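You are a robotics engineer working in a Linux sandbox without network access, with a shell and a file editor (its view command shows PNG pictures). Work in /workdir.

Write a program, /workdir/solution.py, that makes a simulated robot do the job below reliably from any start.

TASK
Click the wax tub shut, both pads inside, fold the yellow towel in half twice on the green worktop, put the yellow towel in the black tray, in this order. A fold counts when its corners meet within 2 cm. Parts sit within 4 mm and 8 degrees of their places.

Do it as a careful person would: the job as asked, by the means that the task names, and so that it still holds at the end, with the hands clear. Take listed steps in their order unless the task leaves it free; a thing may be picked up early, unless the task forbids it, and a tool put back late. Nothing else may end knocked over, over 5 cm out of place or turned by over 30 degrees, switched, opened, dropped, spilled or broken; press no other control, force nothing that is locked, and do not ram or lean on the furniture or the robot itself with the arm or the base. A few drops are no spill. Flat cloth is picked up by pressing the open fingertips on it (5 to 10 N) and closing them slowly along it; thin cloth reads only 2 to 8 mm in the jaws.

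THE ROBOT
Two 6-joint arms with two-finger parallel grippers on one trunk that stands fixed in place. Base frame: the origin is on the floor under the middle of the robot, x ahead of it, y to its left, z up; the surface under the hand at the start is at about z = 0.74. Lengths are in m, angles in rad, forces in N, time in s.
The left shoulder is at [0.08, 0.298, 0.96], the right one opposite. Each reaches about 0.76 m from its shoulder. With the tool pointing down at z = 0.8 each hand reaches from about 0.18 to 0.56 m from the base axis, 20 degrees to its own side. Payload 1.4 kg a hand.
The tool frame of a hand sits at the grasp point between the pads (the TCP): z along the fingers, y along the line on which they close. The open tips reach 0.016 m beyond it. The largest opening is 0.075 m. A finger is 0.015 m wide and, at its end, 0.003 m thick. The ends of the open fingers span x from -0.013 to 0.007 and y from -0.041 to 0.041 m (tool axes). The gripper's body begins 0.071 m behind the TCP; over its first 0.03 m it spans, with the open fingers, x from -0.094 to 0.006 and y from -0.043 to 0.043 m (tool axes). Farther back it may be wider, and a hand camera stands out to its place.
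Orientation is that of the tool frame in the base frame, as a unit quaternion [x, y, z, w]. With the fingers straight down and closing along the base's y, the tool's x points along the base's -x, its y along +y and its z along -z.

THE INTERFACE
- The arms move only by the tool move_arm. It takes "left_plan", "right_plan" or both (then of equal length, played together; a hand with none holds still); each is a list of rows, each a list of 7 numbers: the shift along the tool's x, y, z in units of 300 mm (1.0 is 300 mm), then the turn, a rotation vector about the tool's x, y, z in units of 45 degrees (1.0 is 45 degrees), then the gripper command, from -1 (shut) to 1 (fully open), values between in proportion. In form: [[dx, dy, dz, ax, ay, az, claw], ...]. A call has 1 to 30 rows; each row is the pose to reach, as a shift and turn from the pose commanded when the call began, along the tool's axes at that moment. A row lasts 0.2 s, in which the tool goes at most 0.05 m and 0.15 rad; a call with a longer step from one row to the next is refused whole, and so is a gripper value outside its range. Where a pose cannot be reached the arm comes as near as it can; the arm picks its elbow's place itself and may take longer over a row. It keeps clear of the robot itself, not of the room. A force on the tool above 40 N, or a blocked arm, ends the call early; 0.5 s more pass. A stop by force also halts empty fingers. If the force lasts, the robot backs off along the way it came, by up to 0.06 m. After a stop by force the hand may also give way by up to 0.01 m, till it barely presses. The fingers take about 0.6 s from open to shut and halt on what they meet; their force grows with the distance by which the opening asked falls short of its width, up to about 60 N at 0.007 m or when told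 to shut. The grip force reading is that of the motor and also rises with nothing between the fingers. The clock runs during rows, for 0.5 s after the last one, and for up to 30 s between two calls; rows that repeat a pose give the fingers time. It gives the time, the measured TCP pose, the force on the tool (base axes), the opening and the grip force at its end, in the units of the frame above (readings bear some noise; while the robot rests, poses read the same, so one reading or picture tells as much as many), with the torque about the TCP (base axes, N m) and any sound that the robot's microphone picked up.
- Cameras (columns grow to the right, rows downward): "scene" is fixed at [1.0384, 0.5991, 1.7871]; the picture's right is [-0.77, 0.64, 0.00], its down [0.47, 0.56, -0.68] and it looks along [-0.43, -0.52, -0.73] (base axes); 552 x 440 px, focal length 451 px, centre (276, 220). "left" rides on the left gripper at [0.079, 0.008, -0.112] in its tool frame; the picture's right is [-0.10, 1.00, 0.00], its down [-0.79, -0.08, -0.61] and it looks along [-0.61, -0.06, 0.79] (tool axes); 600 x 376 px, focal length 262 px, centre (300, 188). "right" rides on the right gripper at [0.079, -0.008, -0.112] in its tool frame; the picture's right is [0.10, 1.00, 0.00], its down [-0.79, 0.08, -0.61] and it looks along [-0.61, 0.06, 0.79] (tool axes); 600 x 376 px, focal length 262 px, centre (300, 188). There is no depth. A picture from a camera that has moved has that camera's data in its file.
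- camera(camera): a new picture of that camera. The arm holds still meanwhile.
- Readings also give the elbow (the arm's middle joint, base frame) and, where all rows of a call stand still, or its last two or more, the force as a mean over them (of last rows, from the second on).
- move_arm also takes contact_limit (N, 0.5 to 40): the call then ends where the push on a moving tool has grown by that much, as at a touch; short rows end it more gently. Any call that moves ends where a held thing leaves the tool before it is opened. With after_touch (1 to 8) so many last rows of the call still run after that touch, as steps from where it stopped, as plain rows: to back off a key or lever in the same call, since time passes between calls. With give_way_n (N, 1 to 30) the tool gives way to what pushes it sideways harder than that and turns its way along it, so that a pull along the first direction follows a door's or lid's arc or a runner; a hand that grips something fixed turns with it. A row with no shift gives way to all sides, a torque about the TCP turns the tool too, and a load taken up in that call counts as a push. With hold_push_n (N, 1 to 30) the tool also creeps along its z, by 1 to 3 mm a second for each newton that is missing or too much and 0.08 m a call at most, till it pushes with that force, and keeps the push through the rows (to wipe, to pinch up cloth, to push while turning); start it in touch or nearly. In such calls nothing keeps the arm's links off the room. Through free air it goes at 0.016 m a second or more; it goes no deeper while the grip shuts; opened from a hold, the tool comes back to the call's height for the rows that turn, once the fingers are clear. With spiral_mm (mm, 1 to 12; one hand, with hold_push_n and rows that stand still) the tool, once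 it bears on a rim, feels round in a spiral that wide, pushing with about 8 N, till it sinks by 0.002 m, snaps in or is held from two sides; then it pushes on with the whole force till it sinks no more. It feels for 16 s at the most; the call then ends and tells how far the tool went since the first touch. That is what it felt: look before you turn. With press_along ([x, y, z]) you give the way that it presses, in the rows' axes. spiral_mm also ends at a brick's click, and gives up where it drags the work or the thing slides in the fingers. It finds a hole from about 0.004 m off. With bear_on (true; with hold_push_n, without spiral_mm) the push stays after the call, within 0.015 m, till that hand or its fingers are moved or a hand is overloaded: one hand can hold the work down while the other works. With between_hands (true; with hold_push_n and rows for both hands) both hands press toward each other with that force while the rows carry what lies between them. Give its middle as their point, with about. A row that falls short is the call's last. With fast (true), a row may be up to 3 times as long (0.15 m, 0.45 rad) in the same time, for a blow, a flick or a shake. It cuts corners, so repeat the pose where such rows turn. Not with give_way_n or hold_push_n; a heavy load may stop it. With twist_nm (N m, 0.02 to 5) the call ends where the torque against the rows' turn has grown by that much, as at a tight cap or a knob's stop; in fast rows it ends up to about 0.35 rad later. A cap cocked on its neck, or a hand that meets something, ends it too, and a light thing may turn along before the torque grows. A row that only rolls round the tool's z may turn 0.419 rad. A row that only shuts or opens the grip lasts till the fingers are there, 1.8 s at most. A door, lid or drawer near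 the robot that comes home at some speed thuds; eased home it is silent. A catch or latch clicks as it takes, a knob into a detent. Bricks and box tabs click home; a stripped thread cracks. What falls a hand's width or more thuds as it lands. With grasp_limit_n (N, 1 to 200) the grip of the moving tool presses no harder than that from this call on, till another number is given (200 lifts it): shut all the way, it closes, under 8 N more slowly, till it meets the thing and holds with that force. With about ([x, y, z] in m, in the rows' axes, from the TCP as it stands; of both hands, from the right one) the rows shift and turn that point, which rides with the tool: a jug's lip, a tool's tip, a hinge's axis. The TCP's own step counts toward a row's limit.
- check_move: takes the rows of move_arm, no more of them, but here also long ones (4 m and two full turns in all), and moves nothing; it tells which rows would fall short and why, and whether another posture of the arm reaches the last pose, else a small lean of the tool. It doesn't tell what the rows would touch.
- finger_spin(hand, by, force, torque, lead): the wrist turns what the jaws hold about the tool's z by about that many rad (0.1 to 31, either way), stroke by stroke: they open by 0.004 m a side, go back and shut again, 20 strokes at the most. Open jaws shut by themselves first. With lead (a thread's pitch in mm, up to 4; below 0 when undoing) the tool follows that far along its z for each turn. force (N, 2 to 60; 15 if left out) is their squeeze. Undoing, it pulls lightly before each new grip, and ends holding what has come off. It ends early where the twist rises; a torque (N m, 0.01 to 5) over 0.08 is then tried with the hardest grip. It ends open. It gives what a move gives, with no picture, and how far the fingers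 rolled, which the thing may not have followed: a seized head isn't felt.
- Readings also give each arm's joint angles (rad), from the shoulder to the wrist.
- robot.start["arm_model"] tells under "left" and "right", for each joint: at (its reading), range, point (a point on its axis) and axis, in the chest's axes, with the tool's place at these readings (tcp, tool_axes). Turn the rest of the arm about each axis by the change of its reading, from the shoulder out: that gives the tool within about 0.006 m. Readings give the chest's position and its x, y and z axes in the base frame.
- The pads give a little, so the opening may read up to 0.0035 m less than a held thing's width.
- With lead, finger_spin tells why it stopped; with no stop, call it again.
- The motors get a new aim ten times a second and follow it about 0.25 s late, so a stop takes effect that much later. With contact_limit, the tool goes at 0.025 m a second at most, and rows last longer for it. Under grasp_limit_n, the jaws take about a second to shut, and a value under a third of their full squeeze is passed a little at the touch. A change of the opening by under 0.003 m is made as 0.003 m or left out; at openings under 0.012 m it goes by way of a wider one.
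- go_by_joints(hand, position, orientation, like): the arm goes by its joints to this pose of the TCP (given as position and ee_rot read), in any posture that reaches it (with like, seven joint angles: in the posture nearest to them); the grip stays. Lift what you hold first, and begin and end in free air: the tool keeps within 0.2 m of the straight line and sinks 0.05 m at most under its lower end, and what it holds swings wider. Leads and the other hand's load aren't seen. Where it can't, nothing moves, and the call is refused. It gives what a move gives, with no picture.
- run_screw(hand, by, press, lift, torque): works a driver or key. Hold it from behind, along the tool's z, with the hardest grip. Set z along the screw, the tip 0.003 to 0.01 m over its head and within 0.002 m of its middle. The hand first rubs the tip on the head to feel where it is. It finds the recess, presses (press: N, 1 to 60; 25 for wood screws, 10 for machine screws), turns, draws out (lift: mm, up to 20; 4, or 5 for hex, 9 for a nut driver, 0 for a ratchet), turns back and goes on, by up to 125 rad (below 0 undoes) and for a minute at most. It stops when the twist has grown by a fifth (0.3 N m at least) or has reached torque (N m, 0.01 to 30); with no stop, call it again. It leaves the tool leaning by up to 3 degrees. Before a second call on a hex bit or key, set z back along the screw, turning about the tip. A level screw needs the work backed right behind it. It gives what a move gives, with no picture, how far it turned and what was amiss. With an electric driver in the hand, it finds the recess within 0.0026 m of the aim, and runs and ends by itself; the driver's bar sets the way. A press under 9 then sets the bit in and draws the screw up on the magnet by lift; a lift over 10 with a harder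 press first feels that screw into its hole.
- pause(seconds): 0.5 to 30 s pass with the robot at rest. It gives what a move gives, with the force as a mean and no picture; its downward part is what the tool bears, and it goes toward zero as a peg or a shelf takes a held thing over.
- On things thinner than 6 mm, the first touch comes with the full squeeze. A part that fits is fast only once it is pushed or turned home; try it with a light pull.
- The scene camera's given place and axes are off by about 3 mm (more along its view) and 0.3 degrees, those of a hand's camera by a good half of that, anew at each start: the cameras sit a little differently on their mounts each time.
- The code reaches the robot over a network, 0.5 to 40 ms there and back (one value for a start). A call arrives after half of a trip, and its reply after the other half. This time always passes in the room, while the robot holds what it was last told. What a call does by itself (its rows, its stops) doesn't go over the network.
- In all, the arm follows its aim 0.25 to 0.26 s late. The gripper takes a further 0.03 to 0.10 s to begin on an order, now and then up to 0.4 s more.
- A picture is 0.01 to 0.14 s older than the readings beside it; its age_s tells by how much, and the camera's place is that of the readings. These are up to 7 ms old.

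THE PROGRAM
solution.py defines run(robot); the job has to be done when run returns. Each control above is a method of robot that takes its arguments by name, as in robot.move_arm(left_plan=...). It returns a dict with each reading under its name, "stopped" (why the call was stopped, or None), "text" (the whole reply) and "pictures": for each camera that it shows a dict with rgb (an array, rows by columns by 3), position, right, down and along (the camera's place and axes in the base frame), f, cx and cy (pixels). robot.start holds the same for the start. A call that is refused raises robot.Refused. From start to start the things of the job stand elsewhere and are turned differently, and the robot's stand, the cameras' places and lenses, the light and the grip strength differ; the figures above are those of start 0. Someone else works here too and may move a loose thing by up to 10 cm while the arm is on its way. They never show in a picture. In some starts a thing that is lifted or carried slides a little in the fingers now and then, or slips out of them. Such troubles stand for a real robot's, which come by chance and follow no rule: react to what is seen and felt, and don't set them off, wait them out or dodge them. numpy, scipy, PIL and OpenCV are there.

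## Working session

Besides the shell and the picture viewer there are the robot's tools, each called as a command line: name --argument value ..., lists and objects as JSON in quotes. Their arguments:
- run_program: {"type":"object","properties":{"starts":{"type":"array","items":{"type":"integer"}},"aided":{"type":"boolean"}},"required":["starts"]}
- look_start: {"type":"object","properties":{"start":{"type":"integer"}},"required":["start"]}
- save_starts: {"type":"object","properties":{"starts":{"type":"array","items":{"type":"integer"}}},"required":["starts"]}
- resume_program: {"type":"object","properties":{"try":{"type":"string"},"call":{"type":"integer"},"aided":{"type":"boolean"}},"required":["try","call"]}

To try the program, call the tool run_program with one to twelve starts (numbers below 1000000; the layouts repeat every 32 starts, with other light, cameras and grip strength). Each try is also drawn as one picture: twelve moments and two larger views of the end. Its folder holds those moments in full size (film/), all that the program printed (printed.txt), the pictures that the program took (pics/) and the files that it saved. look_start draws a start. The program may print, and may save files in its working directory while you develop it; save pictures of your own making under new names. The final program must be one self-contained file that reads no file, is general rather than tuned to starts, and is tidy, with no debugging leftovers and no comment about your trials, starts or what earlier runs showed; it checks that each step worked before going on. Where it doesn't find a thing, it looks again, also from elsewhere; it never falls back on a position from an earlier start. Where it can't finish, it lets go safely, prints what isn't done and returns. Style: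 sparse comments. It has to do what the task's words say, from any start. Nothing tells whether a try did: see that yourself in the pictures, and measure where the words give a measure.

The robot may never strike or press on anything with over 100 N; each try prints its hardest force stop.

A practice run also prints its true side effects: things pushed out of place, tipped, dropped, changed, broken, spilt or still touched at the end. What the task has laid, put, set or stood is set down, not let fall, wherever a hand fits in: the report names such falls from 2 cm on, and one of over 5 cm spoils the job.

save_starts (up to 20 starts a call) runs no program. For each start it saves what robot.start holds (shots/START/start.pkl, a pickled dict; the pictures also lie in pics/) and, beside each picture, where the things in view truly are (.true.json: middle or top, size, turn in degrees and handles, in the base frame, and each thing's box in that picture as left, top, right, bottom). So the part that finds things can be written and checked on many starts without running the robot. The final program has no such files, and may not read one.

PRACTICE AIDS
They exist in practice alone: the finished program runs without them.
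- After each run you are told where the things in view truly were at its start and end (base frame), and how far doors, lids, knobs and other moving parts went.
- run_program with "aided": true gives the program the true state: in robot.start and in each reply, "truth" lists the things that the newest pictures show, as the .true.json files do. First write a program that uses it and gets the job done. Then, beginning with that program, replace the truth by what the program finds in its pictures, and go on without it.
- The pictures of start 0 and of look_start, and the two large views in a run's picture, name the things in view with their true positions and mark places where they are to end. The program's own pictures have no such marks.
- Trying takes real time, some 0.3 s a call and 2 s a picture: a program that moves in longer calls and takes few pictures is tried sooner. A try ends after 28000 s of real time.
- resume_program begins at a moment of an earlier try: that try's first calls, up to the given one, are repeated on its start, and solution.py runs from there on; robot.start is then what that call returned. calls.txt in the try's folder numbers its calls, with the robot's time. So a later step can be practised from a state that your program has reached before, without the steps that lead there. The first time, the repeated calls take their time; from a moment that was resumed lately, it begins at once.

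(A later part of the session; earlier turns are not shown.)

```bash
cd /workdir && cat mk.sh && cat dev/variants.txt && wc -l src/*.py && cat src/d_towel.py
```

```text
#!/bin/sh
cd /workdir; cat src/a_core.py src/b_vision.py dev/dbg.py "$@" > solution.py; python3 -m py_compile solution.py; date
{'all': dict(notub=1, r1=(.150,.1495), g2=(.042,.14), insets=(.012,.022))}
  324 src/a_core.py
  404 src/b_vision.py
  314 src/c_tub.py
  321 src/d_towel.py
   27 src/e_survey.py
   22 src/f_main.py
   18 src/g_final.py
 1430 total


class Hold:
    """A hand's hold on an edge of the cloth; inward leads from that edge across the cloth."""

    def __init__(self, arm, edge, inward, yaw, bite, tilt=0.0):
        self.arm, self.edge, self.inward, self.yaw = arm, edge, inward, yaw
        self.opening, self.tilt, self.pitch = bite + 0.006, tilt, 0.0
        self.grip, self.target, self.radius, self.flat = None, None, None, 0.0

    def facing(self, tilt):
        return rot(np.cross(way(self.yaw), UP) * self.pitch) @ facing(self.yaw, tilt, heading(self.inward))

    def pose(self, p):
        toward = heading(self.inward) if self.inward[0] > 0.7 else self.arm.bearing(p)
        return p, self.arm.leaning(p, self.facing(self.tilt), toward)

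    def suit(self, places):
        """Leans the hand forward, for the whole of the hold, till it gets to these places at their tilts."""
        for self.pitch in np.radians(np.arange(0, 25, 4)):
            if all(self.arm.bend(p, self.facing(tilt)) > 0.8 for p, tilt in places):
                break

    def over(self, height):
        """The pose with the outer fingertip so high above the worktop, just outside the edge."""
        jaws = self.inward * np.cos(self.tilt) + UP * np.sin(self.tilt)
        return self.pose(at(self.edge - self.inward * 0.006, TABLE + height) + jaws * self.opening / 2)

    def arc(self, half, degrees):
        """A pose on the arc round the place where the fold is to lie; midway it is flatter, so the cloth stays slack."""
        angle = np.radians(degrees)
        hinge = at(self.target - self.inward * half, TABLE)
        radius = self.radius * (1 - self.flat * max(np.sin(2 * angle) - 0.3, 0) / 0.7)
        return self.pose(hinge + radius * (self.inward * np.cos(angle) + UP * np.sin(angle)))


class Towel:
    """Both hands fold the near edge onto the far one; the right folds the strip and draws it into the tray."""

    def __init__(self, rig):
        self.rig = rig
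        self.size = None
        self.holds = []
        self.tries = 0

    def find(self, layers):
        """The towel's corners, if it lies flat in so many layers."""
        def corners_in(view):
            corners = towel_corners(view, TABLE + 0.004 * layers)
            if corners is None:
                return None
            sides = np.linalg.norm(corners - np.roll(corners, -1, 0), axis=1)
            size = sides[1:].mean() if layers == 1 else self.size
            expected = size / np.array([1 + (layers > 2), 1 + (layers > 1)] * 2)
            debug('find', mm(corners[:, :2]).tolist(), mm(sides - expected))
            tw(self.rig)
            if size > 0.2 and np.all(np.abs(sides - expected - 0.004 * layers) < 0.032 + 0.002 * layers):
                self.size = size
                return corners

        return self.rig.seek(corners_in, "towel, flat and square,")

    def approach(self, holds, locate):
        """Comes down over the edges; locate(hold, view) tells where a hand's edge really is."""
        rig = self.rig
        for height in (0.08, 0.045, 0.045, 0.045):
            rig.move({h.arm: [h.over(height)] for h in holds}, opening=holds[0].opening, hold=2)
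            shifts = []
            for hold in holds:
                edge = locate(hold, rig.look(hold.arm))
                debug('approach', hold.arm.name, mm(hold.edge), edge is not None and mm(edge))
                if edge is None or norm(edge[:2] - hold.edge[:2]) > 0.04:
                    raise Again("the towel isn't where it was seen")
                shifts.append(norm(edge[:2] - hold.edge[:2]))
                hold.edge = edge
            if height < 0.05 and max(shifts) < 0.009:
                return
        raise Again("the towel's edge can't be made out")

    def pinch(self, holds, layers):
        """Sets one finger on the cloth and the other on the worktop beside it, presses, shuts them slowly and lifts."""
        rig, arms, height = self.rig, [hold.arm for hold in holds], 0.016 + 0.004 * layers
        rig.move({h.arm: [h.over(height)] for h in holds}, step=0.012)
        rig.settle({h.arm: h.over(height)[0] for h in holds}, across=0.0015, height=0.005)
        rig.move({h.arm: [h.over(-0.002)] for h in holds}, step=0.005)
        if any(arm.p[2] > TABLE + 0.025 for arm in arms):
            raise Again("a finger has landed on something")
        self.holds = holds
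        for hold in holds:
            hold.grip = hold.arm.p
        for _ in range(4):
            rig.play({arm: [(rig.bearing_on(arm, -7 * UP), arm.opening)] * 2 for arm in arms})
            show(rig, 'pressed', arms)
            # The jaws take no step under 3 mm without opening first.
            plans, steps = {}, min(16 if holds[0].tilt else 8, int(min(arm.opening for arm in arms) / 0.0033))
            for hold, arm in zip(holds, arms):
                # A tilted hand has to sink as it shuts, to keep its outer finger down.
                sink = np.linalg.pinv(arm.fk(arm.q)[2]) @ np.r_[-UP * np.sin(hold.tilt) * arm.opening / 2, 0, 0, 0]
                plans[arm] = [(arm.sent + sink * t, arm.opening * (1 - t)) for t in np.arange(1, steps + 1) / steps]
            if not rig.play(plans, grasp_limit_n=200) or any(arm.width < 0.012 for arm in arms):
                break
            for arm in arms:
                arm.opening = arm.width
        rig.grip(arms, 0.0, rows=1)
        show(rig, 'shut', arms)
        self.carry({arm: [(at(arm.p, TABLE + 0.04), arm.R)] for arm in arms}, step=0.012)
        shots(rig, 'lift', arms, False)
        least = LEAST_WIDTHS[layers][min(self.tries, 3) - 1]
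        if any(arm.width < least for arm in arms):
            raise Again("the jaws hold too few layers")

    def carry(self, paths, step=0.02, hold=1):
        """Moves with the cloth in hand."""
        for _ in range(3):
            stop = self.rig.move(paths, step=step, hold=hold)
            if any(arm.width < 0.0012 for arm in paths):
                raise Again("the towel has slipped")
            if not stop:
                return
            paths = {arm: path[-1:] for arm, path in paths.items()}
        raise Again("the hand is held up")

    def let_go(self):
        """Lowers what the hands hold, opens them and lifts them clear."""
        rig, holds, self.holds = self.rig, self.holds, []
        if holds:
            rig.move({h.arm: [h.pose(at(h.arm.p, TABLE + 0.02))] for h in holds}, step=0.012, contact_limit=12)
            rig.grip([h.arm for h in holds], holds[0].opening, rows=2)
            rig.move({h.arm: [h.pose(at(h.arm.p, TABLE + 0.1))] for h in holds})

    def corner(self, arm, guess, normals):
        """A corner that lies on the worktop and its edges' normals, as the scene camera or else the hand sees them."""
        for camera in (None, arm):
            found = find_corner(self.rig.look(camera).towel_border(guess[2]), guess, normals, 0.12, 0.05)
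            debug('corner', 'hand' if camera else 'scene', arm.name, found and mm(found[0]))
            if found:
                return found
        raise Again("a far corner can't be seen")

    def overhang(self, hold, layers):
        """How far the held edge would lie beyond the opposite one, reckoned from where the fold is; None if that is hidden."""
        probe = hold.target + way(hold.yaw) * 0.04
        for camera in (hold.arm, None):
            view, half = self.rig.look(camera), 0.07 if camera or layers > 1 else 0.15
            far = rounded_edge(view, probe, hold.inward, 0.0025 * layers, half, 0.02)
            fold = rounded_edge(view, probe - hold.inward * self.size / 2, -hold.inward, 0.01 * layers - 0.003, half, 0.04)
            if far is not None and fold is not None:
                debug('overhang', hold.arm.name, [round(1000 * (self.size - 2 * (far - fold) @ hold.inward)), 'h' if camera else 's'], 'radius', mm(hold.radius))
                return self.size - 2 * (far - fold) @ hold.inward
        return None

    def lay(self, holds, layers, low, high):
        """Lays the held edge on the opposite one, and lays it anew till its overhang is between low and high."""
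        half, angles, aim = self.size / 2, (90, 65, 42, 22, 7 + 2 * layers), (low + high) / 2
        for tries_left in range(3, -1, -1):
            self.carry({h.arm: [h.arc(half, angle) for angle in angles] for h in holds})
            overs = [self.overhang(hold, layers) for hold in holds]
            show(self.rig, 'laid', [h.arm for h in holds])
            tw(self.rig, 'laid')
            if not tries_left or all(over is None or low < over <= high for over in overs):
                return
            # A fold rolls on when it is pulled, but goes back only when it is lifted.
            too_far = any(over and over > high for over in overs)
            back = (25, 45, 75, 100, 65) if too_far else (25,)
            self.carry({h.arm: [h.arc(half, angle) for angle in back] for h in holds}, step=0.025, hold=0)
            for hold, over in zip(holds, overs):
                if over and over > high:
                    hold.radius -= np.clip(0.45 * (over - aim), 0.006, 0.016)
                elif over and over <= low:
                    hold.radius += np.clip(0.7 * (aim - over), 0.005, 0.016)
            angles, low = angles[-3:], min(low, -0.003)

    def first_fold(self):
        rig, inset = self.rig, 0.015
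        tray = rig.seek(find_tray, "tray")
        corners = self.find(1)
        scene, half = rig.look(), self.size / 2
        ahead, left = towel_axes(corners)
        holds = [Hold(arm, corner - left * arm.side * inset, ahead, heading(-left * arm.side), 0.03)
                 for arm, corner in zip(rig.arms, corners)]

        def near_corner(hold, view):
            side = left * hold.arm.side
            found = find_corner(view.towel_border(), hold.edge + side * inset, [-ahead, side], 0.1)
            return found and found[0] - side * inset

        self.approach(holds, near_corner)
        self.pinch(holds, 1)
        # The far edge is drawn within reach, as far as leaves the fold on the worktop and room beside tray and tub.
        far = max(0.49, worktop_edge(scene) + 0.028 + half * (1 + abs(left[0])))
        middle, apart = (holds[0].edge + holds[1].edge) / 2, (holds[0].grip - holds[1].grip) @ left + 0.004
        miss = ((holds[0].grip + holds[1].grip) / 2 - middle) @ left
        middle = middle + ahead * (max(far - 0.25, 0.228 + half * abs(left[0])) - middle[0])
        shifts = [max(0.052 - beside(tray, middle + ahead * 0.17 - left * half), 0.0)]
        shifts += [(foot - middle) @ left - half - 0.05 for foot in find_round(scene, "tub")]
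        debug('shifts', mm(shifts))
        middle = middle + left * np.clip(min(shifts), -0.02, 0.04)
        self.carry({h.arm: [h.pose(at(middle + left * h.arm.side * apart / 2, TABLE + 0.17))] for h in holds})
        for hold, radius, flat in zip(holds, P.get('r1', (0.149, 0.1475)), P.get('k1', (0.12, 0.14))):
            hold.target, hold.radius, hold.flat = at(hold.arm.p + ahead * 0.25, CLOTH), radius, flat
        self.carry({h.arm: [h.arc(half, 90)] for h in holds})
        ends = [self.corner(h.arm, h.target + left * h.arm.side * inset, [ahead, left * h.arm.side])[0] for h in holds]
        tw(rig, 'far')
        left = unit(ends[0] - ends[1])
        # The top layer's right corner is to fall a little short: inside the second fold it gains on the outer one.
        middle = (ends[0] + ends[1]) / 2 + left * (0.005 + miss)
        for hold in holds:
            hold.target = middle + left * hold.arm.side * apart / 2
            hold.inward, hold.yaw = np.cross(left, UP), heading(-left * hold.arm.side)
        self.lay(holds, 1, -0.03, 0.03)
        self.holds = []
        rig.grip(rig.arms, 0.035, rows=2)
        # The open fingers comb the rolled-up edge flat.
        rig.move({h.arm: [h.pose(at(h.arm.p + h.inward * 0.045, TABLE + 0.027))] for h in holds}, step=0.012)
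        rig.move({h.arm: [h.pose(at(h.arm.p - h.inward * 0.04, TABLE + 0.1))] for h in holds})
        shots(rig, 'FOLD1', None, False)

    def take_side(self, hold, back, layers, tray):
        """Takes hold of the right edge, so far back from its far corner."""
        rig, left, ahead = self.rig, hold.inward, way(hold.yaw)
        room = beside(tray, hold.edge)
        debug('room', mm(room))
        if room < 0.028:
            p, R = hold.pose(at(hold.edge + left * 0.08, TABLE + 0.0025 * layers - 0.005))
            rig.slide(hold.arm, p, R, left * (0.045 - min(room, 0.028)), 0.05)
            raise Again("the towel lies too close to the tray")

        def locate(hold, view):
            top = TABLE + 0.0055 * layers
            rim = edge_line(view.towel_border(top), at(hold.edge + ahead * back + left * 0.08, top), ahead)
            edge = edge_line(view.towel_border(TABLE + 0.003 * layers), hold.edge, -left, 0.05)
            return edge and edge[0] + ahead * ((rim[0] - edge[0]) @ ahead - back if rim else 0)

        self.approach([hold], locate)
        self.pinch([hold], layers)

    def second_fold(self):
        rig, arm, half = self.rig, self.rig.right, self.size / 2
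        tray, back = rig.seek(find_tray, "tray"), half / 2 - 0.007
        corners = self.find(2)
        ahead, left = towel_axes(corners)
        hold = Hold(arm, corners[2] - ahead * back, left, heading(ahead), *P.get('g2', (0.048, 0.13)))
        crease = rounded_edge(rig.look(), corners[1] + left * 0.05, -ahead, 0.007, 0.045, 0.025)
        # The left edge is drawn within reach, as far as leaves the fold clear of the tray.
        target = corners[3] - ahead * back - left * 0.02
        while norm((target - arm.base)[:2]) > 0.42 and beside(tray, target) > half + 0.075:
            target = target - left * 0.005
        top, lean = at(target - left * 0.255, TABLE + 0.16), -0.2
        hold.suit([(hold.edge, hold.tilt), (top, 0), (top + left * 0.09, 0), (target - left * 0.04 + UP * 0.02, lean)])
        debug('pitch', np.degrees(hold.pitch))
        self.take_side(hold, back, 2, tray)
        if crease is not None:
            # The two layers' edges needn't be flush; the crease tells where they end on average.
            back += np.clip(half - (hold.grip - crease) @ ahead - back, -0.012, 0.012) / 2
        debug('back', mm(back))
        hold.tilt, hold.target, hold.radius, hold.flat = 0.0, target, P.get('r2', 0.1425) + 0.01 * hold.pitch, 0.1
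        rise = at(max(hold.edge, top, key=lambda p: p @ left), TABLE + 0.12)
        self.carry({arm: [hold.pose(rise), hold.pose(top), hold.arc(half, 100)]})
        corner, normals = self.corner(arm, at(target + ahead * back, TABLE + 0.008), [left, ahead])
        tw(rig, 'far')
        left = unit(left + normals[0])
        ahead = np.cross(left, UP)
        far = rounded_edge(rig.look(), corner - left * 0.05, ahead, 0.003, 0.045, 0.025)
        back += P.get('dx', 0) + (0.004 if far is None else (corner - far) @ ahead)
        debug('back', mm(back))
        hold.target, hold.inward, hold.yaw, hold.tilt = corner - ahead * back, left, heading(ahead), lean
        self.lay([hold], 2, -0.005, 0.029)
        debug('lean', np.degrees(np.arcsin(arm.R[:, 2] @ hold.inward)))
        self.holds = []
        rig.grip([arm], 0.055, rows=2)
        rig.move({arm: [hold.pose(arm.p + left * 0.01 + UP * 0.03), hold.pose(at(arm.p - left * 0.02, TABLE + 0.12))]}, step=0.015)
        shots(rig, 'FOLD2', [arm], True)

    def stow(self):
        """Takes the stack by its fold; the free edges trail over the tray's rim, so that none of them turns under."""
        rig, arm, nearer = self.rig, self.rig.right, 0.028
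        tray = rig.seek(find_tray, "tray")
        corners = self.find(4)
        ahead, left = towel_axes(corners)
        bite, tilt = P.get('g4', (0.058, 0.26)) if self.tries == 1 else (0.068, 0.2)
        hold = Hold(arm, (corners[1] + corners[2]) / 2 - ahead * nearer, left, heading(ahead), bite, tilt)

        def way_in(middle, turn):
            return [middle - way(turn) * 0.022 + way(turn + np.pi / 2) * across + UP * height for across, height in
                    ((0.125, 0.074), (0.05, 0.074), (-0.005, 0.07), (-0.028, 0.058), (-0.042, 0.035))]

        hold.suit([(p, hold.tilt) for p in [hold.edge] + way_in(*tray)])
        self.take_side(hold, self.size / 4 + nearer, 4, tray)
        self.carry({arm: [hold.pose(at(hold.edge + left * 0.01, TABLE + 0.062))]}, step=0.012)
        for part in (slice(0, 3), slice(3, 5)):
            tray = find_tray(rig.look()) or tray
            hold.yaw, hold.inward = tray[1], way(tray[1] + np.pi / 2)
            self.carry({arm: [hold.pose(p) for p in way_in(*tray)[part]]}, step=0.015)
            shots(rig, 'mid' if part.start else 'over', [arm], False)
        for _ in range(2):
            view = rig.look()
            tray = find_tray(view) or tray
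            trailing = towel_extent(view, tray)[1, 1]
            debug('trailing', mm(trailing))
            if not 0.112 < trailing < 0.2 or beside(tray, arm.p) < 0.05 - TRAY:
                break
            self.carry({arm: [hold.pose(arm.p - hold.inward * min(trailing - 0.1, 0.03))]}, step=0.012)
        self.holds = []
        rig.grip([arm], 0.04, rows=4)
        rig.move({arm: [hold.pose(at(arm.p, TABLE + 0.14))]}, step=0.015)
        shots(rig, 'STOWED', [arm], True)
        tray = rig.seek(find_tray, "tray")
        debug('stowed', mm(towel_extent(rig.look(), tray)).tolist())
        if np.abs(towel_extent(rig.look(), tray)).max() > TRAY / 2 - 0.007:
            raise Trouble("the towel doesn't lie inside the tray")

    def do(self, step):
        why = ""
        for self.tries in range(1, 7):
            try:
                return step()
            except Again as again:
                why = str(again)
                debug('AGAIN', again)
                self.let_go()
        raise Trouble(why)
```

```bash
cd /workdir && cat src/f_main.py && cat dev/final.py && cat dev/d2.py && cat dev/sg.py
```

```text
def run(robot):
    robot = Counted(robot)
    rig = Rig(robot)
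    P.update(variant(robot))
    tub, towel = Tub(rig), Towel(rig)
    left = ["shutting the tub on both pads", "the first fold", "the second fold", "laying the towel in the tray"]
    try:
        views = survey(rig)
        if not P.get('notub'): tub.close(views)
        left.pop(0)
        for step in (towel.first_fold, towel.second_fold, towel.stow):
            mark(rig, step.__name__, size=towel.size)
            towel.do(step)
            left.pop(0)
    except (Trouble, Again, robot.Refused) as trouble:
        print(f"Not done: {', '.join(left)} ({trouble}).")
        for release in (tub.set_down if tub.carried else towel.let_go, lambda: rig.park(rig.arms, OPEN)):
            with suppress(Trouble, Again, robot.Refused):
                release()
    save()
import re, sys
parts = ['a_core', 'b_vision', 'c_tub', 'd_towel', 'e_survey', 'g_final']
text = ''.join(open(f'/workdir/src/{p}.py').read() for p in parts)
lines = [l for l in text.split('\n') if not re.match(r'\s*(debug|show|shots|tw)\(', l)]
text = re.sub(r'\n{4,}', '\n\n\n', '\n'.join(lines))
open(sys.argv[1] if len(sys.argv) > 1 else '/workdir/solution.py', 'w').write(text)
import sys,glob,re
import numpy as np
np.set_printoptions(precision=1,suppress=True,linewidth=200)
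num=lambda s: np.array(s.split(),float)
out=[]
names='a ya b yb m1 tip exB exC eyB eyC m2 | sxB sxC syB syC mS pitch'.split()
for d in sorted(sum([glob.glob('/workdir/runs/%s_*'%a) for a in sys.argv[1].split(',')],[])):
    T=open(d+'/debug.txt').read()
    if 'TOWEL STOWED' not in T: print(d,'incomplete'); continue
    t1=T[T.find('MARK first'):T.find('MARK second')]; t2=T[T.find('MARK second'):T.find('MARK stow')]
    g=lambda tag,t: np.array(eval(re.findall(r'TOWEL %s (\[\[.*\]\])'%tag,t)[-1]),float)[:,:2]
    F1=g('FOLD1',t1); l=F1[3]-F1[2]; l/=np.linalg.norm(l); ax=np.array([[l[1],-l[0]],l])
    def c(kind,arm,t,true,ax):
        m=re.findall(r'corner %s %s \[(.*?)\]'%(kind,arm),t)
        return (num(m[-1])[:2]-true)@ax.T if m else [np.nan]*2
    o=[*(F1[0]-F1[3])@ax.T,*(F1[1]-F1[2])@ax.T,max(np.linalg.norm(F1[0]-F1[3]),np.linalg.norm(F1[1]-F1[2]))]
    F=g('FOLD2',t2); co=np.array(eval(re.findall(r'find (\[\[.*\]\])',T)[-1])); l=co[0]+co[3]-co[1]-co[2]; l/=np.linalg.norm(l); ax=np.array([[l[1],-l[0]],l])
    tip=num(re.findall(r'laid . r tip \[(.*?)\]',t2)[-1])[:2]
    mx=lambda X: max(np.linalg.norm(p-q) for p in X for q in X)
    e=(F-F[3])@ax.T; S=g('STOWED',T); s=S-S[3]
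    o+=[((tip-F[3])@ax.T)[0],e[1,0],e[2,0],e[1,1],e[2,1],mx(F),s[1,0],s[2,0],s[1,1],s[2,1],mx(S),float(re.findall(r'pitch (\S+)',t2)[-1])]
    out.append(o); print(d.split('/')[-1][9:].rjust(4),' '.join('%3.0f'%x for x in o),' '.join(re.findall(r'overhang right \[(\S+),',t2)),'AGAIN'*('AGAIN' in T[T.find('MARK first'):]))
out=np.array(out); print('    ',' '.join('%3s'%n for n in names if n!='|')); print('    ',' '.join('%3.0f'%x for x in np.nanmean(out,0))); print('    ',' '.join('%3.1f'%x for x in np.nanstd(out,0)))
import sys,glob,re,numpy as np
rows=[]
for d in sorted(sum([glob.glob('/workdir/runs/%s_*'%a) for a in sys.argv[1].split(',')],[])):
    T=open(d+'/debug.txt').read()
    if 'TOWEL STOWED' not in T or 'MARK stow' not in T: continue
    t=T[T.find('MARK stow'):]
    co=np.array(eval(re.findall(r'find (\[\[.*\]\])',t)[0])); l=co[0]+co[3]-co[1]-co[2]; l/=np.linalg.norm(l); ax=np.array([[l[1],-l[0]],l])
    F=np.array(eval(re.findall(r'TOWEL  (\[\[.*\]\])',t)[0]),float)[:,:2]; f=(F-F[3])@ax.T
    top=float(re.findall(r'TOWEL  \[\[.*\]\] (\S+)',t)[0])
    S=np.array(eval(re.findall(r'TOWEL STOWED (\[\[.*\]\])',t)[0]),float)[:,:2]; s=S-S[3]-f
    op=re.findall(r'pressed .* w (\S+)',t)[0]; ws=re.findall(r'lift \|.* w (\S+) g (\S+)',t)
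    length=(co[0]+co[3]-co[1]-co[2])@l/2
    print(d.split('/')[-1].replace('start',''),'op',op,'top',top,'len %.0f'%length,'A%4.0f B%4.0f C%4.0f Cx%3.0f'%(s[0,1],s[1,1],s[2,1],s[2,0]),' '.join('%s/%s'%w for w in ws))
```

```bash
cd /workdir && echo "{'all': dict(notub=1, r1=(.149,.1495), g2=(.042,.14), r2=.145, dx=.002)}" > dev/variants.txt && ./mk.sh src/c_tub.py src/d_towel.py src/e_survey.py src/f_main.py && grep -n "crease" solution.py | head
```

```text
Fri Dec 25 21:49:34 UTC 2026
1378:        crease = rounded_edge(rig.look(), corners[1] + left * 0.05, -ahead, 0.007, 0.045, 0.025)
1387:        if crease is not None:
1388:            # The two layers' edges needn't be flush; the crease tells where they end on average.
1389:            back += np.clip(half - (hold.grip - crease) @ ahead - back, -0.012, 0.012) / 2
```

run_program --starts '[334,335,336,337,338,339,340,341,342,343,344,345]' --aided true

```text
start 334: the program ran to its end; ended at 108 s after 101 calls; force stops 0; side effects: none; picture: runs/109_start334/film.png
truly, at the start (base frame, m): wax tub middle [0.494, 0.207, 0.772], turned 133.0 degrees; wax pad middle [0.29, 0.193, 0.748], turned 155.0 degrees; wax pad middle [0.461, 0.355, 0.748], turned -132.0 degrees; tub lid middle [0.321, 0.313, 0.747], turned 43.0 degrees; yellow towel middle [0.458, -0.081, 0.744], its own corners [[0.256, 0.058, 0.744], [0.31, -0.281, 0.743], [0.663, -0.228, 0.745], [0.604, 0.123, 0.744]], 98% lying open; green worktop top [0.552, -0.1, 0.74], turned -90.0 degrees; black tray top [0.41, -0.45, 0.744], turned -90.0 degrees
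truly, at the end (base frame, m): wax tub middle [0.494, 0.207, 0.772], turned 133.0 degrees; wax pad middle [0.29, 0.193, 0.748], turned 155.0 degrees; wax pad middle [0.461, 0.355, 0.748], turned -132.0 degrees; tub lid middle [0.321, 0.313, 0.747], turned 43.0 degrees; yellow towel middle [0.414, -0.44, 0.756], its own corners [[0.493, -0.347, 0.752], [0.494, -0.346, 0.757], [0.496, -0.355, 0.764], [0.496, -0.35, 0.747]], 26% lying open; green worktop top [0.552, -0.1, 0.74], turned -90.0 degrees; black tray top [0.41, -0.45, 0.744], turned -90.0 degrees; black tray middle [0.41, -0.45, 0.76], turned -90.0 degrees

start 335: the program ran to its end; ended at 112 s after 102 calls; force stops 0; side effects: none; picture: runs/109_start335/film.png
truly, at the start (base frame, m): wax tub middle [0.274, 0.189, 0.772], turned -72.0 degrees; wax pad middle [0.563, 0.268, 0.748], turned 122.0 degrees; wax pad middle [0.241, 0.109, 0.748], turned -9.0 degrees; tub lid middle [0.316, 0.079, 0.747], turned -176.0 degrees; yellow towel middle [0.492, -0.143, 0.744], its own corners [[0.287, -0.008, 0.744], [0.347, -0.346, 0.743], [0.699, -0.286, 0.745], [0.634, 0.064, 0.744]], 98% lying open; green worktop top [0.502, -0.15, 0.74], turned -90.0 degrees; black tray top [0.36, -0.5, 0.744], turned -90.0 degrees; black tray middle [0.36, -0.5, 0.76], turned -90.0 degrees
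truly, at the end (base frame, m): wax tub middle [0.274, 0.189, 0.772], turned -72.0 degrees; wax pad middle [0.563, 0.268, 0.748], turned 122.0 degrees; wax pad middle [0.241, 0.109, 0.748], turned -9.0 degrees; tub lid middle [0.316, 0.079, 0.747], turned -176.0 degrees; yellow towel middle [0.365, -0.492, 0.756], its own corners [[0.451, -0.408, 0.753], [0.443, -0.401, 0.753], [0.455, -0.412, 0.763], [0.454, -0.407, 0.747]], 26% lying open; green worktop top [0.502, -0.15, 0.74], turned -90.0 degrees; black tray top [0.36, -0.5, 0.744], turned -90.0 degrees; black tray middle [0.36, -0.5, 0.76], turned -90.0 degrees

start 336: the program ran to its end; ended at 113 s after 104 calls; force stops 0; side effects: none; picture: runs/109_start336/film.png
truly, at the start (base frame, m): wax tub middle [0.318, 0.327, 0.772], turned 90.0 degrees; wax pad middle [0.618, 0.377, 0.748], turned 49.0 degrees; wax pad middle [0.52, 0.328, 0.748], turned 89.0 degrees; tub lid middle [0.347, 0.503, 0.747], turned -145.0 degrees; yellow towel middle [0.446, 0.048, 0.744], its own corners [[0.258, 0.206, 0.744], [0.279, -0.137, 0.743], [0.635, -0.119, 0.745], [0.611, 0.236, 0.744]], 97% lying open; green worktop top [0.552, 0.0, 0.74], turned -90.0 degrees; black tray top [0.41, -0.35, 0.744], turned -90.0 degrees
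truly, at the end (base frame, m): wax tub middle [0.318, 0.327, 0.772], turned 90.0 degrees; wax pad middle [0.618, 0.377, 0.748], turned 49.0 degrees; wax pad middle [0.52, 0.328, 0.748], turned 89.0 degrees; tub lid middle [0.347, 0.503, 0.747], turned -145.0 degrees; yellow towel middle [0.412, -0.34, 0.756], its own corners [[0.484, -0.244, 0.752], [0.488, -0.243, 0.757], [0.492, -0.254, 0.765], [0.487, -0.245, 0.747]], 26% lying open; green worktop top [0.552, 0.0, 0.74], turned -90.0 degrees; black tray top [0.41, -0.35, 0.744], turned -90.0 degrees; black tray middle [0.41, -0.35, 0.76], turned -90.0 degrees

start 337: the program ran to its end; ended at 108 s after 103 calls; force stops 0; side effects: none; picture: runs/109_start337/film.png
truly, at the start (base frame, m): wax tub middle [0.53, 0.262, 0.772], turned 104.0 degrees; wax pad middle [0.428, 0.327, 0.748], turned 67.0 degrees; wax pad middle [0.315, 0.404, 0.748], turned 23.0 degrees; tub lid middle [0.322, 0.304, 0.747], turned -85.0 degrees; yellow towel middle [0.539, 0.043, 0.744], its own corners [[0.351, 0.201, 0.744], [0.371, -0.142, 0.743], [0.728, -0.124, 0.745], [0.704, 0.231, 0.744]], 98% lying open; green worktop top [0.602, 0.0, 0.74], turned -90.0 degrees; black tray top [0.46, -0.35, 0.744], turned -90.0 degrees; black tray middle [0.46, -0.35, 0.76], turned -90.0 degrees
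truly, at the end (base frame, m): wax tub middle [0.53, 0.262, 0.772], turned 104.0 degrees; wax pad middle [0.428, 0.327, 0.748], turned 67.0 degrees; wax pad middle [0.315, 0.404, 0.748], turned 23.0 degrees; tub lid middle [0.322, 0.304, 0.747], turned -85.0 degrees; yellow towel middle [0.46, -0.346, 0.756], its own corners [[0.531, -0.254, 0.752], [0.541, -0.251, 0.753], [0.546, -0.263, 0.763], [0.533, -0.252, 0.747]], 26% lying open; green worktop top [0.602, 0.0, 0.74], turned -90.0 degrees; black tray top [0.46, -0.35, 0.744], turned -90.0 degrees; black tray middle [0.46, -0.35, 0.76], turned -90.0 degrees

start 338: the program ran to its end; ended at 106 s after 100 calls; force stops 0; side effects: none; picture: runs/109_start338/film.png
truly, at the start (base frame, m): wax tub middle [0.49, 0.23, 0.772], turned 114.0 degrees; wax pad middle [0.279, 0.173, 0.748], turned 61.0 degrees; wax pad middle [0.478, 0.42, 0.748], turned 56.0 degrees; tub lid middle [0.282, 0.287, 0.747], turned -72.0 degrees; yellow towel middle [0.465, -0.098, 0.744], its own corners [[0.271, 0.052, 0.744], [0.305, -0.29, 0.743], [0.661, -0.257, 0.745], [0.622, 0.097, 0.744]], 98% lying open; green worktop top [0.552, -0.1, 0.74], turned -90.0 degrees; black tray top [0.41, -0.45, 0.744], turned -90.0 degrees
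truly, at the end (base frame, m): wax tub middle [0.49, 0.23, 0.772], turned 114.0 degrees; wax pad middle [0.279, 0.173, 0.748], turned 61.0 degrees; wax pad middle [0.478, 0.42, 0.748], turned 56.0 degrees; tub lid middle [0.282, 0.287, 0.747], turned -72.0 degrees; yellow towel middle [0.413, -0.448, 0.757], its own corners [[0.493, -0.361, 0.752], [0.489, -0.347, 0.755], [0.492, -0.358, 0.764], [0.491, -0.36, 0.747]], 26% lying open; green worktop top [0.552, -0.1, 0.74], turned -90.0 degrees; black tray top [0.41, -0.45, 0.744], turned -90.0 degrees; black tray middle [0.41, -0.45, 0.76], turned -90.0 degrees

start 339: the program ran to its end; ended at 116 s after 100 calls; force stops 0; side effects: none; picture: runs/109_start339/film.png
truly, at the start (base frame, m): wax tub middle [0.488, 0.405, 0.772], turned 141.0 degrees; wax pad middle [0.659, 0.239, 0.748], turned 0.0 degrees; wax pad middle [0.575, 0.167, 0.748], turned 83.0 degrees; tub lid middle [0.394, 0.114, 0.747], turned 21.0 degrees; yellow towel middle [0.594, -0.083, 0.744], its own corners [[0.394, 0.059, 0.744], [0.442, -0.281, 0.743], [0.796, -0.234, 0.745], [0.744, 0.118, 0.744]], 98% lying open; green worktop top [0.652, -0.1, 0.74], turned -90.0 degrees; black tray top [0.51, -0.45, 0.744], turned -90.0 degrees
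truly, at the end (base frame, m): wax tub middle [0.488, 0.405, 0.772], turned 141.0 degrees; wax pad middle [0.659, 0.239, 0.748], turned 0.0 degrees; wax pad middle [0.575, 0.167, 0.748], turned 83.0 degrees; tub lid middle [0.394, 0.114, 0.747], turned 21.0 degrees; yellow towel middle [0.509, -0.446, 0.756], its own corners [[0.585, -0.352, 0.751], [0.586, -0.349, 0.757], [0.586, -0.358, 0.764], [0.59, -0.355, 0.747]], 25% lying open; green worktop top [0.652, -0.1, 0.74], turned -90.0 degrees; black tray top [0.51, -0.45, 0.744], turned -90.0 degrees; black tray middle [0.51, -0.45, 0.76], turned -90.0 degrees

start 340: the program ran to its end; ended at 115 s after 100 calls; force stops 0; side effects: none; picture: runs/109_start340/film.png
truly, at the start (base frame, m): wax tub middle [0.353, 0.288, 0.772], turned -43.0 degrees; wax pad middle [0.306, 0.179, 0.748], turned -144.0 degrees; wax pad middle [0.528, 0.341, 0.748], turned 2.0 degrees; tub lid middle [0.339, 0.379, 0.747], turned -93.0 degrees; yellow towel middle [0.458, -0.028, 0.744], its own corners [[0.264, 0.123, 0.744], [0.298, -0.219, 0.743], [0.653, -0.187, 0.745], [0.616, 0.166, 0.744]], 97% lying open; green worktop top [0.552, -0.05, 0.74], turned -90.0 degrees; black tray top [0.41, -0.4, 0.744], turned -90.0 degrees
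truly, at the end (base frame, m): wax tub middle [0.353, 0.288, 0.772], turned -43.0 degrees; wax pad middle [0.306, 0.179, 0.748], turned -144.0 degrees; wax pad middle [0.528, 0.341, 0.748], turned 2.0 degrees; tub lid middle [0.339, 0.379, 0.747], turned -93.0 degrees; yellow towel middle [0.414, -0.391, 0.756], its own corners [[0.49, -0.298, 0.752], [0.492, -0.293, 0.757], [0.49, -0.307, 0.766], [0.492, -0.3, 0.747]], 26% lying open; green worktop top [0.552, -0.05, 0.74], turned -90.0 degrees; black tray top [0.41, -0.4, 0.744], turned -90.0 degrees; black tray middle [0.41, -0.4, 0.76], turned -90.0 degrees

start 341: the program ran to its end; ended at 110 s after 101 calls; force stops 0; side effects: none; picture: runs/109_start341/film.png
truly, at the start (base frame, m): wax tub middle [0.29, 0.226, 0.772], turned -106.0 degrees; wax pad middle [0.328, 0.371, 0.748], turned -167.0 degrees; wax pad middle [0.631, 0.326, 0.748], turned -173.0 degrees; tub lid middle [0.398, 0.267, 0.747], turned -28.0 degrees; yellow towel middle [0.456, -0.043, 0.744], its own corners [[0.256, 0.098, 0.744], [0.305, -0.241, 0.743], [0.659, -0.193, 0.745], [0.605, 0.159, 0.744]], 98% lying open; green worktop top [0.552, -0.05, 0.74], turned -90.0 degrees; black tray top [0.41, -0.4, 0.744], turned -90.0 degrees
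truly, at the end (base frame, m): wax tub middle [0.29, 0.226, 0.772], turned -106.0 degrees; wax pad middle [0.328, 0.371, 0.748], turned -167.0 degrees; wax pad middle [0.631, 0.326, 0.748], turned -173.0 degrees; tub lid middle [0.398, 0.267, 0.747], turned -28.0 degrees; yellow towel middle [0.412, -0.393, 0.756], its own corners [[0.489, -0.299, 0.752], [0.486, -0.295, 0.757], [0.491, -0.307, 0.764], [0.49, -0.301, 0.747]], 26% lying open; green worktop top [0.552, -0.05, 0.74], turned -90.0 degrees; black tray top [0.41, -0.4, 0.744], turned -90.0 degrees; black tray middle [0.41, -0.4, 0.76], turned -90.0 degrees

start 342: the program ran to its end; ended at 148 s after 123 calls; force stops 0; side effects: none; picture: runs/109_start342/film.png
truly, at the start (base frame, m): wax tub middle [0.308, 0.513, 0.772], turned -179.0 degrees; wax pad middle [0.348, 0.246, 0.748], turned 36.0 degrees; wax pad middle [0.491, 0.424, 0.748], turned 131.0 degrees; tub lid middle [0.335, 0.374, 0.747], turned -47.0 degrees; yellow towel middle [0.431, 0.003, 0.744], its own corners [[0.233, 0.148, 0.744], [0.276, -0.192, 0.743], [0.631, -0.151, 0.745], [0.584, 0.202, 0.744]], 98% lying open; green worktop top [0.502, 0.0, 0.74], turned -90.0 degrees; black tray top [0.36, -0.35, 0.744], turned -90.0 degrees
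truly, at the end (base frame, m): wax tub middle [0.308, 0.513, 0.772], turned -179.0 degrees; wax pad middle [0.348, 0.246, 0.748], turned 36.0 degrees; wax pad middle [0.491, 0.424, 0.748], turned 131.0 degrees; tub lid middle [0.335, 0.374, 0.747], turned -47.0 degrees; yellow towel middle [0.364, -0.358, 0.756], its own corners [[0.437, -0.266, 0.753], [0.44, -0.257, 0.756], [0.445, -0.27, 0.764], [0.441, -0.263, 0.747]], 26% lying open; green worktop top [0.502, 0.0, 0.74], turned -90.0 degrees; black tray top [0.36, -0.35, 0.744], turned -90.0 degrees; black tray middle [0.36, -0.35, 0.76], turned -90.0 degrees

start 343: the program ran to its end; ended at 120 s after 103 calls; force stops 0; side effects: none; picture: runs/109_start343/film.png
truly, at the start (base frame, m): wax tub middle [0.305, 0.269, 0.772], turned 70.0 degrees; wax pad middle [0.513, 0.287, 0.748], turned 16.0 degrees; wax pad middle [0.473, 0.436, 0.748], turned 115.0 degrees; tub lid middle [0.309, 0.426, 0.747], turned -157.0 degrees; yellow towel middle [0.521, 0.004, 0.744], its own corners [[0.313, 0.134, 0.744], [0.381, -0.202, 0.743], [0.731, -0.135, 0.745], [0.659, 0.213, 0.744]], 98% lying open; green worktop top [0.552, 0.0, 0.74], turned -90.0 degrees; black tray top [0.41, -0.35, 0.744], turned -90.0 degrees; black tray middle [0.41, -0.35, 0.76], turned -90.0 degrees
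truly, at the end (base frame, m): wax tub middle [0.305, 0.269, 0.772], turned 70.0 degrees; wax pad middle [0.513, 0.287, 0.748], turned 16.0 degrees; wax pad middle [0.473, 0.436, 0.748], turned 115.0 degrees; tub lid middle [0.309, 0.426, 0.747], turned -157.0 degrees; yellow towel middle [0.413, -0.343, 0.756], its own corners [[0.486, -0.249, 0.752], [0.49, -0.245, 0.757], [0.496, -0.259, 0.764], [0.491, -0.25, 0.747]], 26% lying open; green worktop top [0.552, 0.0, 0.74], turned -90.0 degrees; black tray top [0.41, -0.35, 0.744], turned -90.0 degrees; black tray middle [0.41, -0.35, 0.76], turned -90.0 degrees

start 344: the program ran to its end; ended at 114 s after 104 calls; force stops 0; side effects: none; picture: runs/109_start344/film.png
truly, at the start (base frame, m): wax tub middle [0.499, 0.211, 0.772], turned -107.0 degrees; wax pad middle [0.4, 0.306, 0.748], turned -57.0 degrees; wax pad middle [0.279, 0.285, 0.748], turned 52.0 degrees; tub lid middle [0.35, 0.464, 0.747], turned 10.0 degrees; yellow towel middle [0.448, -0.032, 0.744], its own corners [[0.251, 0.113, 0.744], [0.293, -0.227, 0.743], [0.647, -0.186, 0.745], [0.601, 0.167, 0.744]], 98% lying open; green worktop top [0.552, -0.05, 0.74], turned -90.0 degrees; black tray top [0.41, -0.4, 0.744], turned -90.0 degrees
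truly, at the end (base frame, m): wax tub middle [0.499, 0.211, 0.772], turned -107.0 degrees; wax pad middle [0.4, 0.306, 0.748], turned -57.0 degrees; wax pad middle [0.279, 0.285, 0.748], turned 52.0 degrees; tub lid middle [0.35, 0.464, 0.747], turned 10.0 degrees; yellow towel middle [0.411, -0.396, 0.756], its own corners [[0.49, -0.303, 0.752], [0.486, -0.3, 0.757], [0.491, -0.312, 0.765], [0.493, -0.306, 0.747]], 26% lying open; green worktop top [0.552, -0.05, 0.74], turned -90.0 degrees; black tray top [0.41, -0.4, 0.744], turned -90.0 degrees; black tray middle [0.41, -0.4, 0.76], turned -90.0 degrees

start 345: the program ran to its end; ended at 108 s after 102 calls; force stops 0; side effects: none; picture: runs/109_start345/film.png
truly, at the start (base frame, m): wax tub middle [0.28, 0.436, 0.772], turned 178.0 degrees; wax pad middle [0.26, 0.353, 0.748], turned -156.0 degrees; wax pad middle [0.464, 0.279, 0.748], turned 74.0 degrees; tub lid middle [0.328, 0.258, 0.747], turned -83.0 degrees; yellow towel middle [0.516, -0.026, 0.744], its own corners [[0.319, 0.12, 0.744], [0.36, -0.22, 0.743], [0.715, -0.181, 0.745], [0.67, 0.172, 0.744]], 97% lying open; green worktop top [0.552, -0.05, 0.74], turned -90.0 degrees; black tray top [0.41, -0.4, 0.744], turned -90.0 degrees; black tray middle [0.41, -0.4, 0.76], turned -90.0 degrees
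truly, at the end (base frame, m): wax tub middle [0.28, 0.436, 0.772], turned 178.0 degrees; wax pad middle [0.26, 0.353, 0.748], turned -156.0 degrees; wax pad middle [0.464, 0.279, 0.748], turned 74.0 degrees; tub lid middle [0.328, 0.258, 0.747], turned -83.0 degrees; yellow towel middle [0.415, -0.4, 0.756], its own corners [[0.491, -0.307, 0.752], [0.496, -0.306, 0.756], [0.499, -0.318, 0.765], [0.494, -0.308, 0.747]], 26% lying open; green worktop top [0.552, -0.05, 0.74], turned -90.0 degrees; black tray top [0.41, -0.4, 0.744], turned -90.0 degrees; black tray middle [0.41, -0.4, 0.76], turned -90.0 degrees
```

```bash
cd /workdir && python3 dev/d2.py 109 && python3 dev/sg.py 109 && grep -h "AGAIN" runs/109_*/debug.txt
```

```text
 334  -2   3   4  15  15 -91  -3  -7   4  -1   7  -2   0   4  -5   9   0 16 
 335  -4  -0  -7  17  18 -92 -12  -6   6   2  13 -11   1   6  -5  16   0 18 
 336  -4  -1   3  13  13 -90  -2  -4   1  -9  10   1   5   2  -9  13   8 5 
 337  -5  -4   3  10  10 -84   6   3  -2 -11  11   8  13   1 -11  17   8 12 
 338  -1   2  -1  10  10 -87  -2  -5  12   4  12  -2   1  13   2  15   0 15 
 339  -6   1   6  11  13 -85  -2 -11   2  -1  11  -4  -4   6  -3   9   4 11 
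 340  -3   0  11  15  18 -90   0 -11   2  -5  13   0  -2   7  -7  14   0 12 
 341  -2  -1  -2  10  10 -90  -6  -4   3  -7  10  -4   1   6  -6  13   4 16 
 342  -6  -0   1  11  11 -92  -5  -6   9  -0  10  -1   4   6  -7  14   8 13 AGAIN
 343  -8   2  -0  12  12 -96  -6  -7   5  -5  10  -1   5   5  -9  15   8 17 
 344  -3   2  -1  11  11 -89  -8  -7   3  -5  10  -7  -2   6  -6  13   4 12 
 345  -6   3   3  12  12 -92  -7  -8   7  -3  10   2   5   2 -10  14   0 12 
       a  ya   b  yb  m1 tip exB exC eyB eyC  m2 sxB sxC syB syC  mS pitch
      -4   1   2  12  13 -90  -4  -6   4  -3  11  -2   2   5  -6  14   4
     2.0 1.9 4.2 2.0 2.7 3.3 4.3 3.4 3.7 4.2 1.5 4.5 4.3 3.0 3.3 2.4 3.4
109_334 op 64.1 top 0.77 len 183 A  -0 B   0 C  -4 Cx  7 12.5/59
109_335 op 64.0 top 0.776 len 175 A  -1 B  -0 C  -7 Cx  7 12.6/49
109_336 op 63.8 top 0.772 len 181 A   2 B   1 C  -0 Cx  9 14.0/46
109_337 op 63.6 top 0.772 len 180 A   3 B   3 C   0 Cx 10 14.4/47
109_338 op 63.6 top 0.775 len 188 A  -4 B   1 C  -2 Cx  6 12.4/52
109_339 op 63.5 top 0.77 len 175 A   1 B   4 C  -2 Cx  7 13.7/46
109_340 op 64.1 top 0.771 len 176 A   2 B   5 C  -2 Cx  9 13.4/42
109_341 op 64.0 top 0.772 len 178 A   3 B   3 C   1 Cx  5 14.3/43
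109_342 op 63.6 top 0.774 len 188 A  -3 B  -3 C  -7 Cx 10 11.3/46 12.0/54
109_343 op 63.3 top 0.772 len 182 A  -0 B   0 C  -4 Cx 12 13.8/42
109_344 op 64.0 top 0.771 len 178 A  -0 B   3 C  -1 Cx  5 13.8/45
109_345 op 63.4 top 0.776 len 183 A  -1 B  -5 C  -7 Cx 13 13.2/55
 101.5 AGAIN the jaws hold too few layers
```

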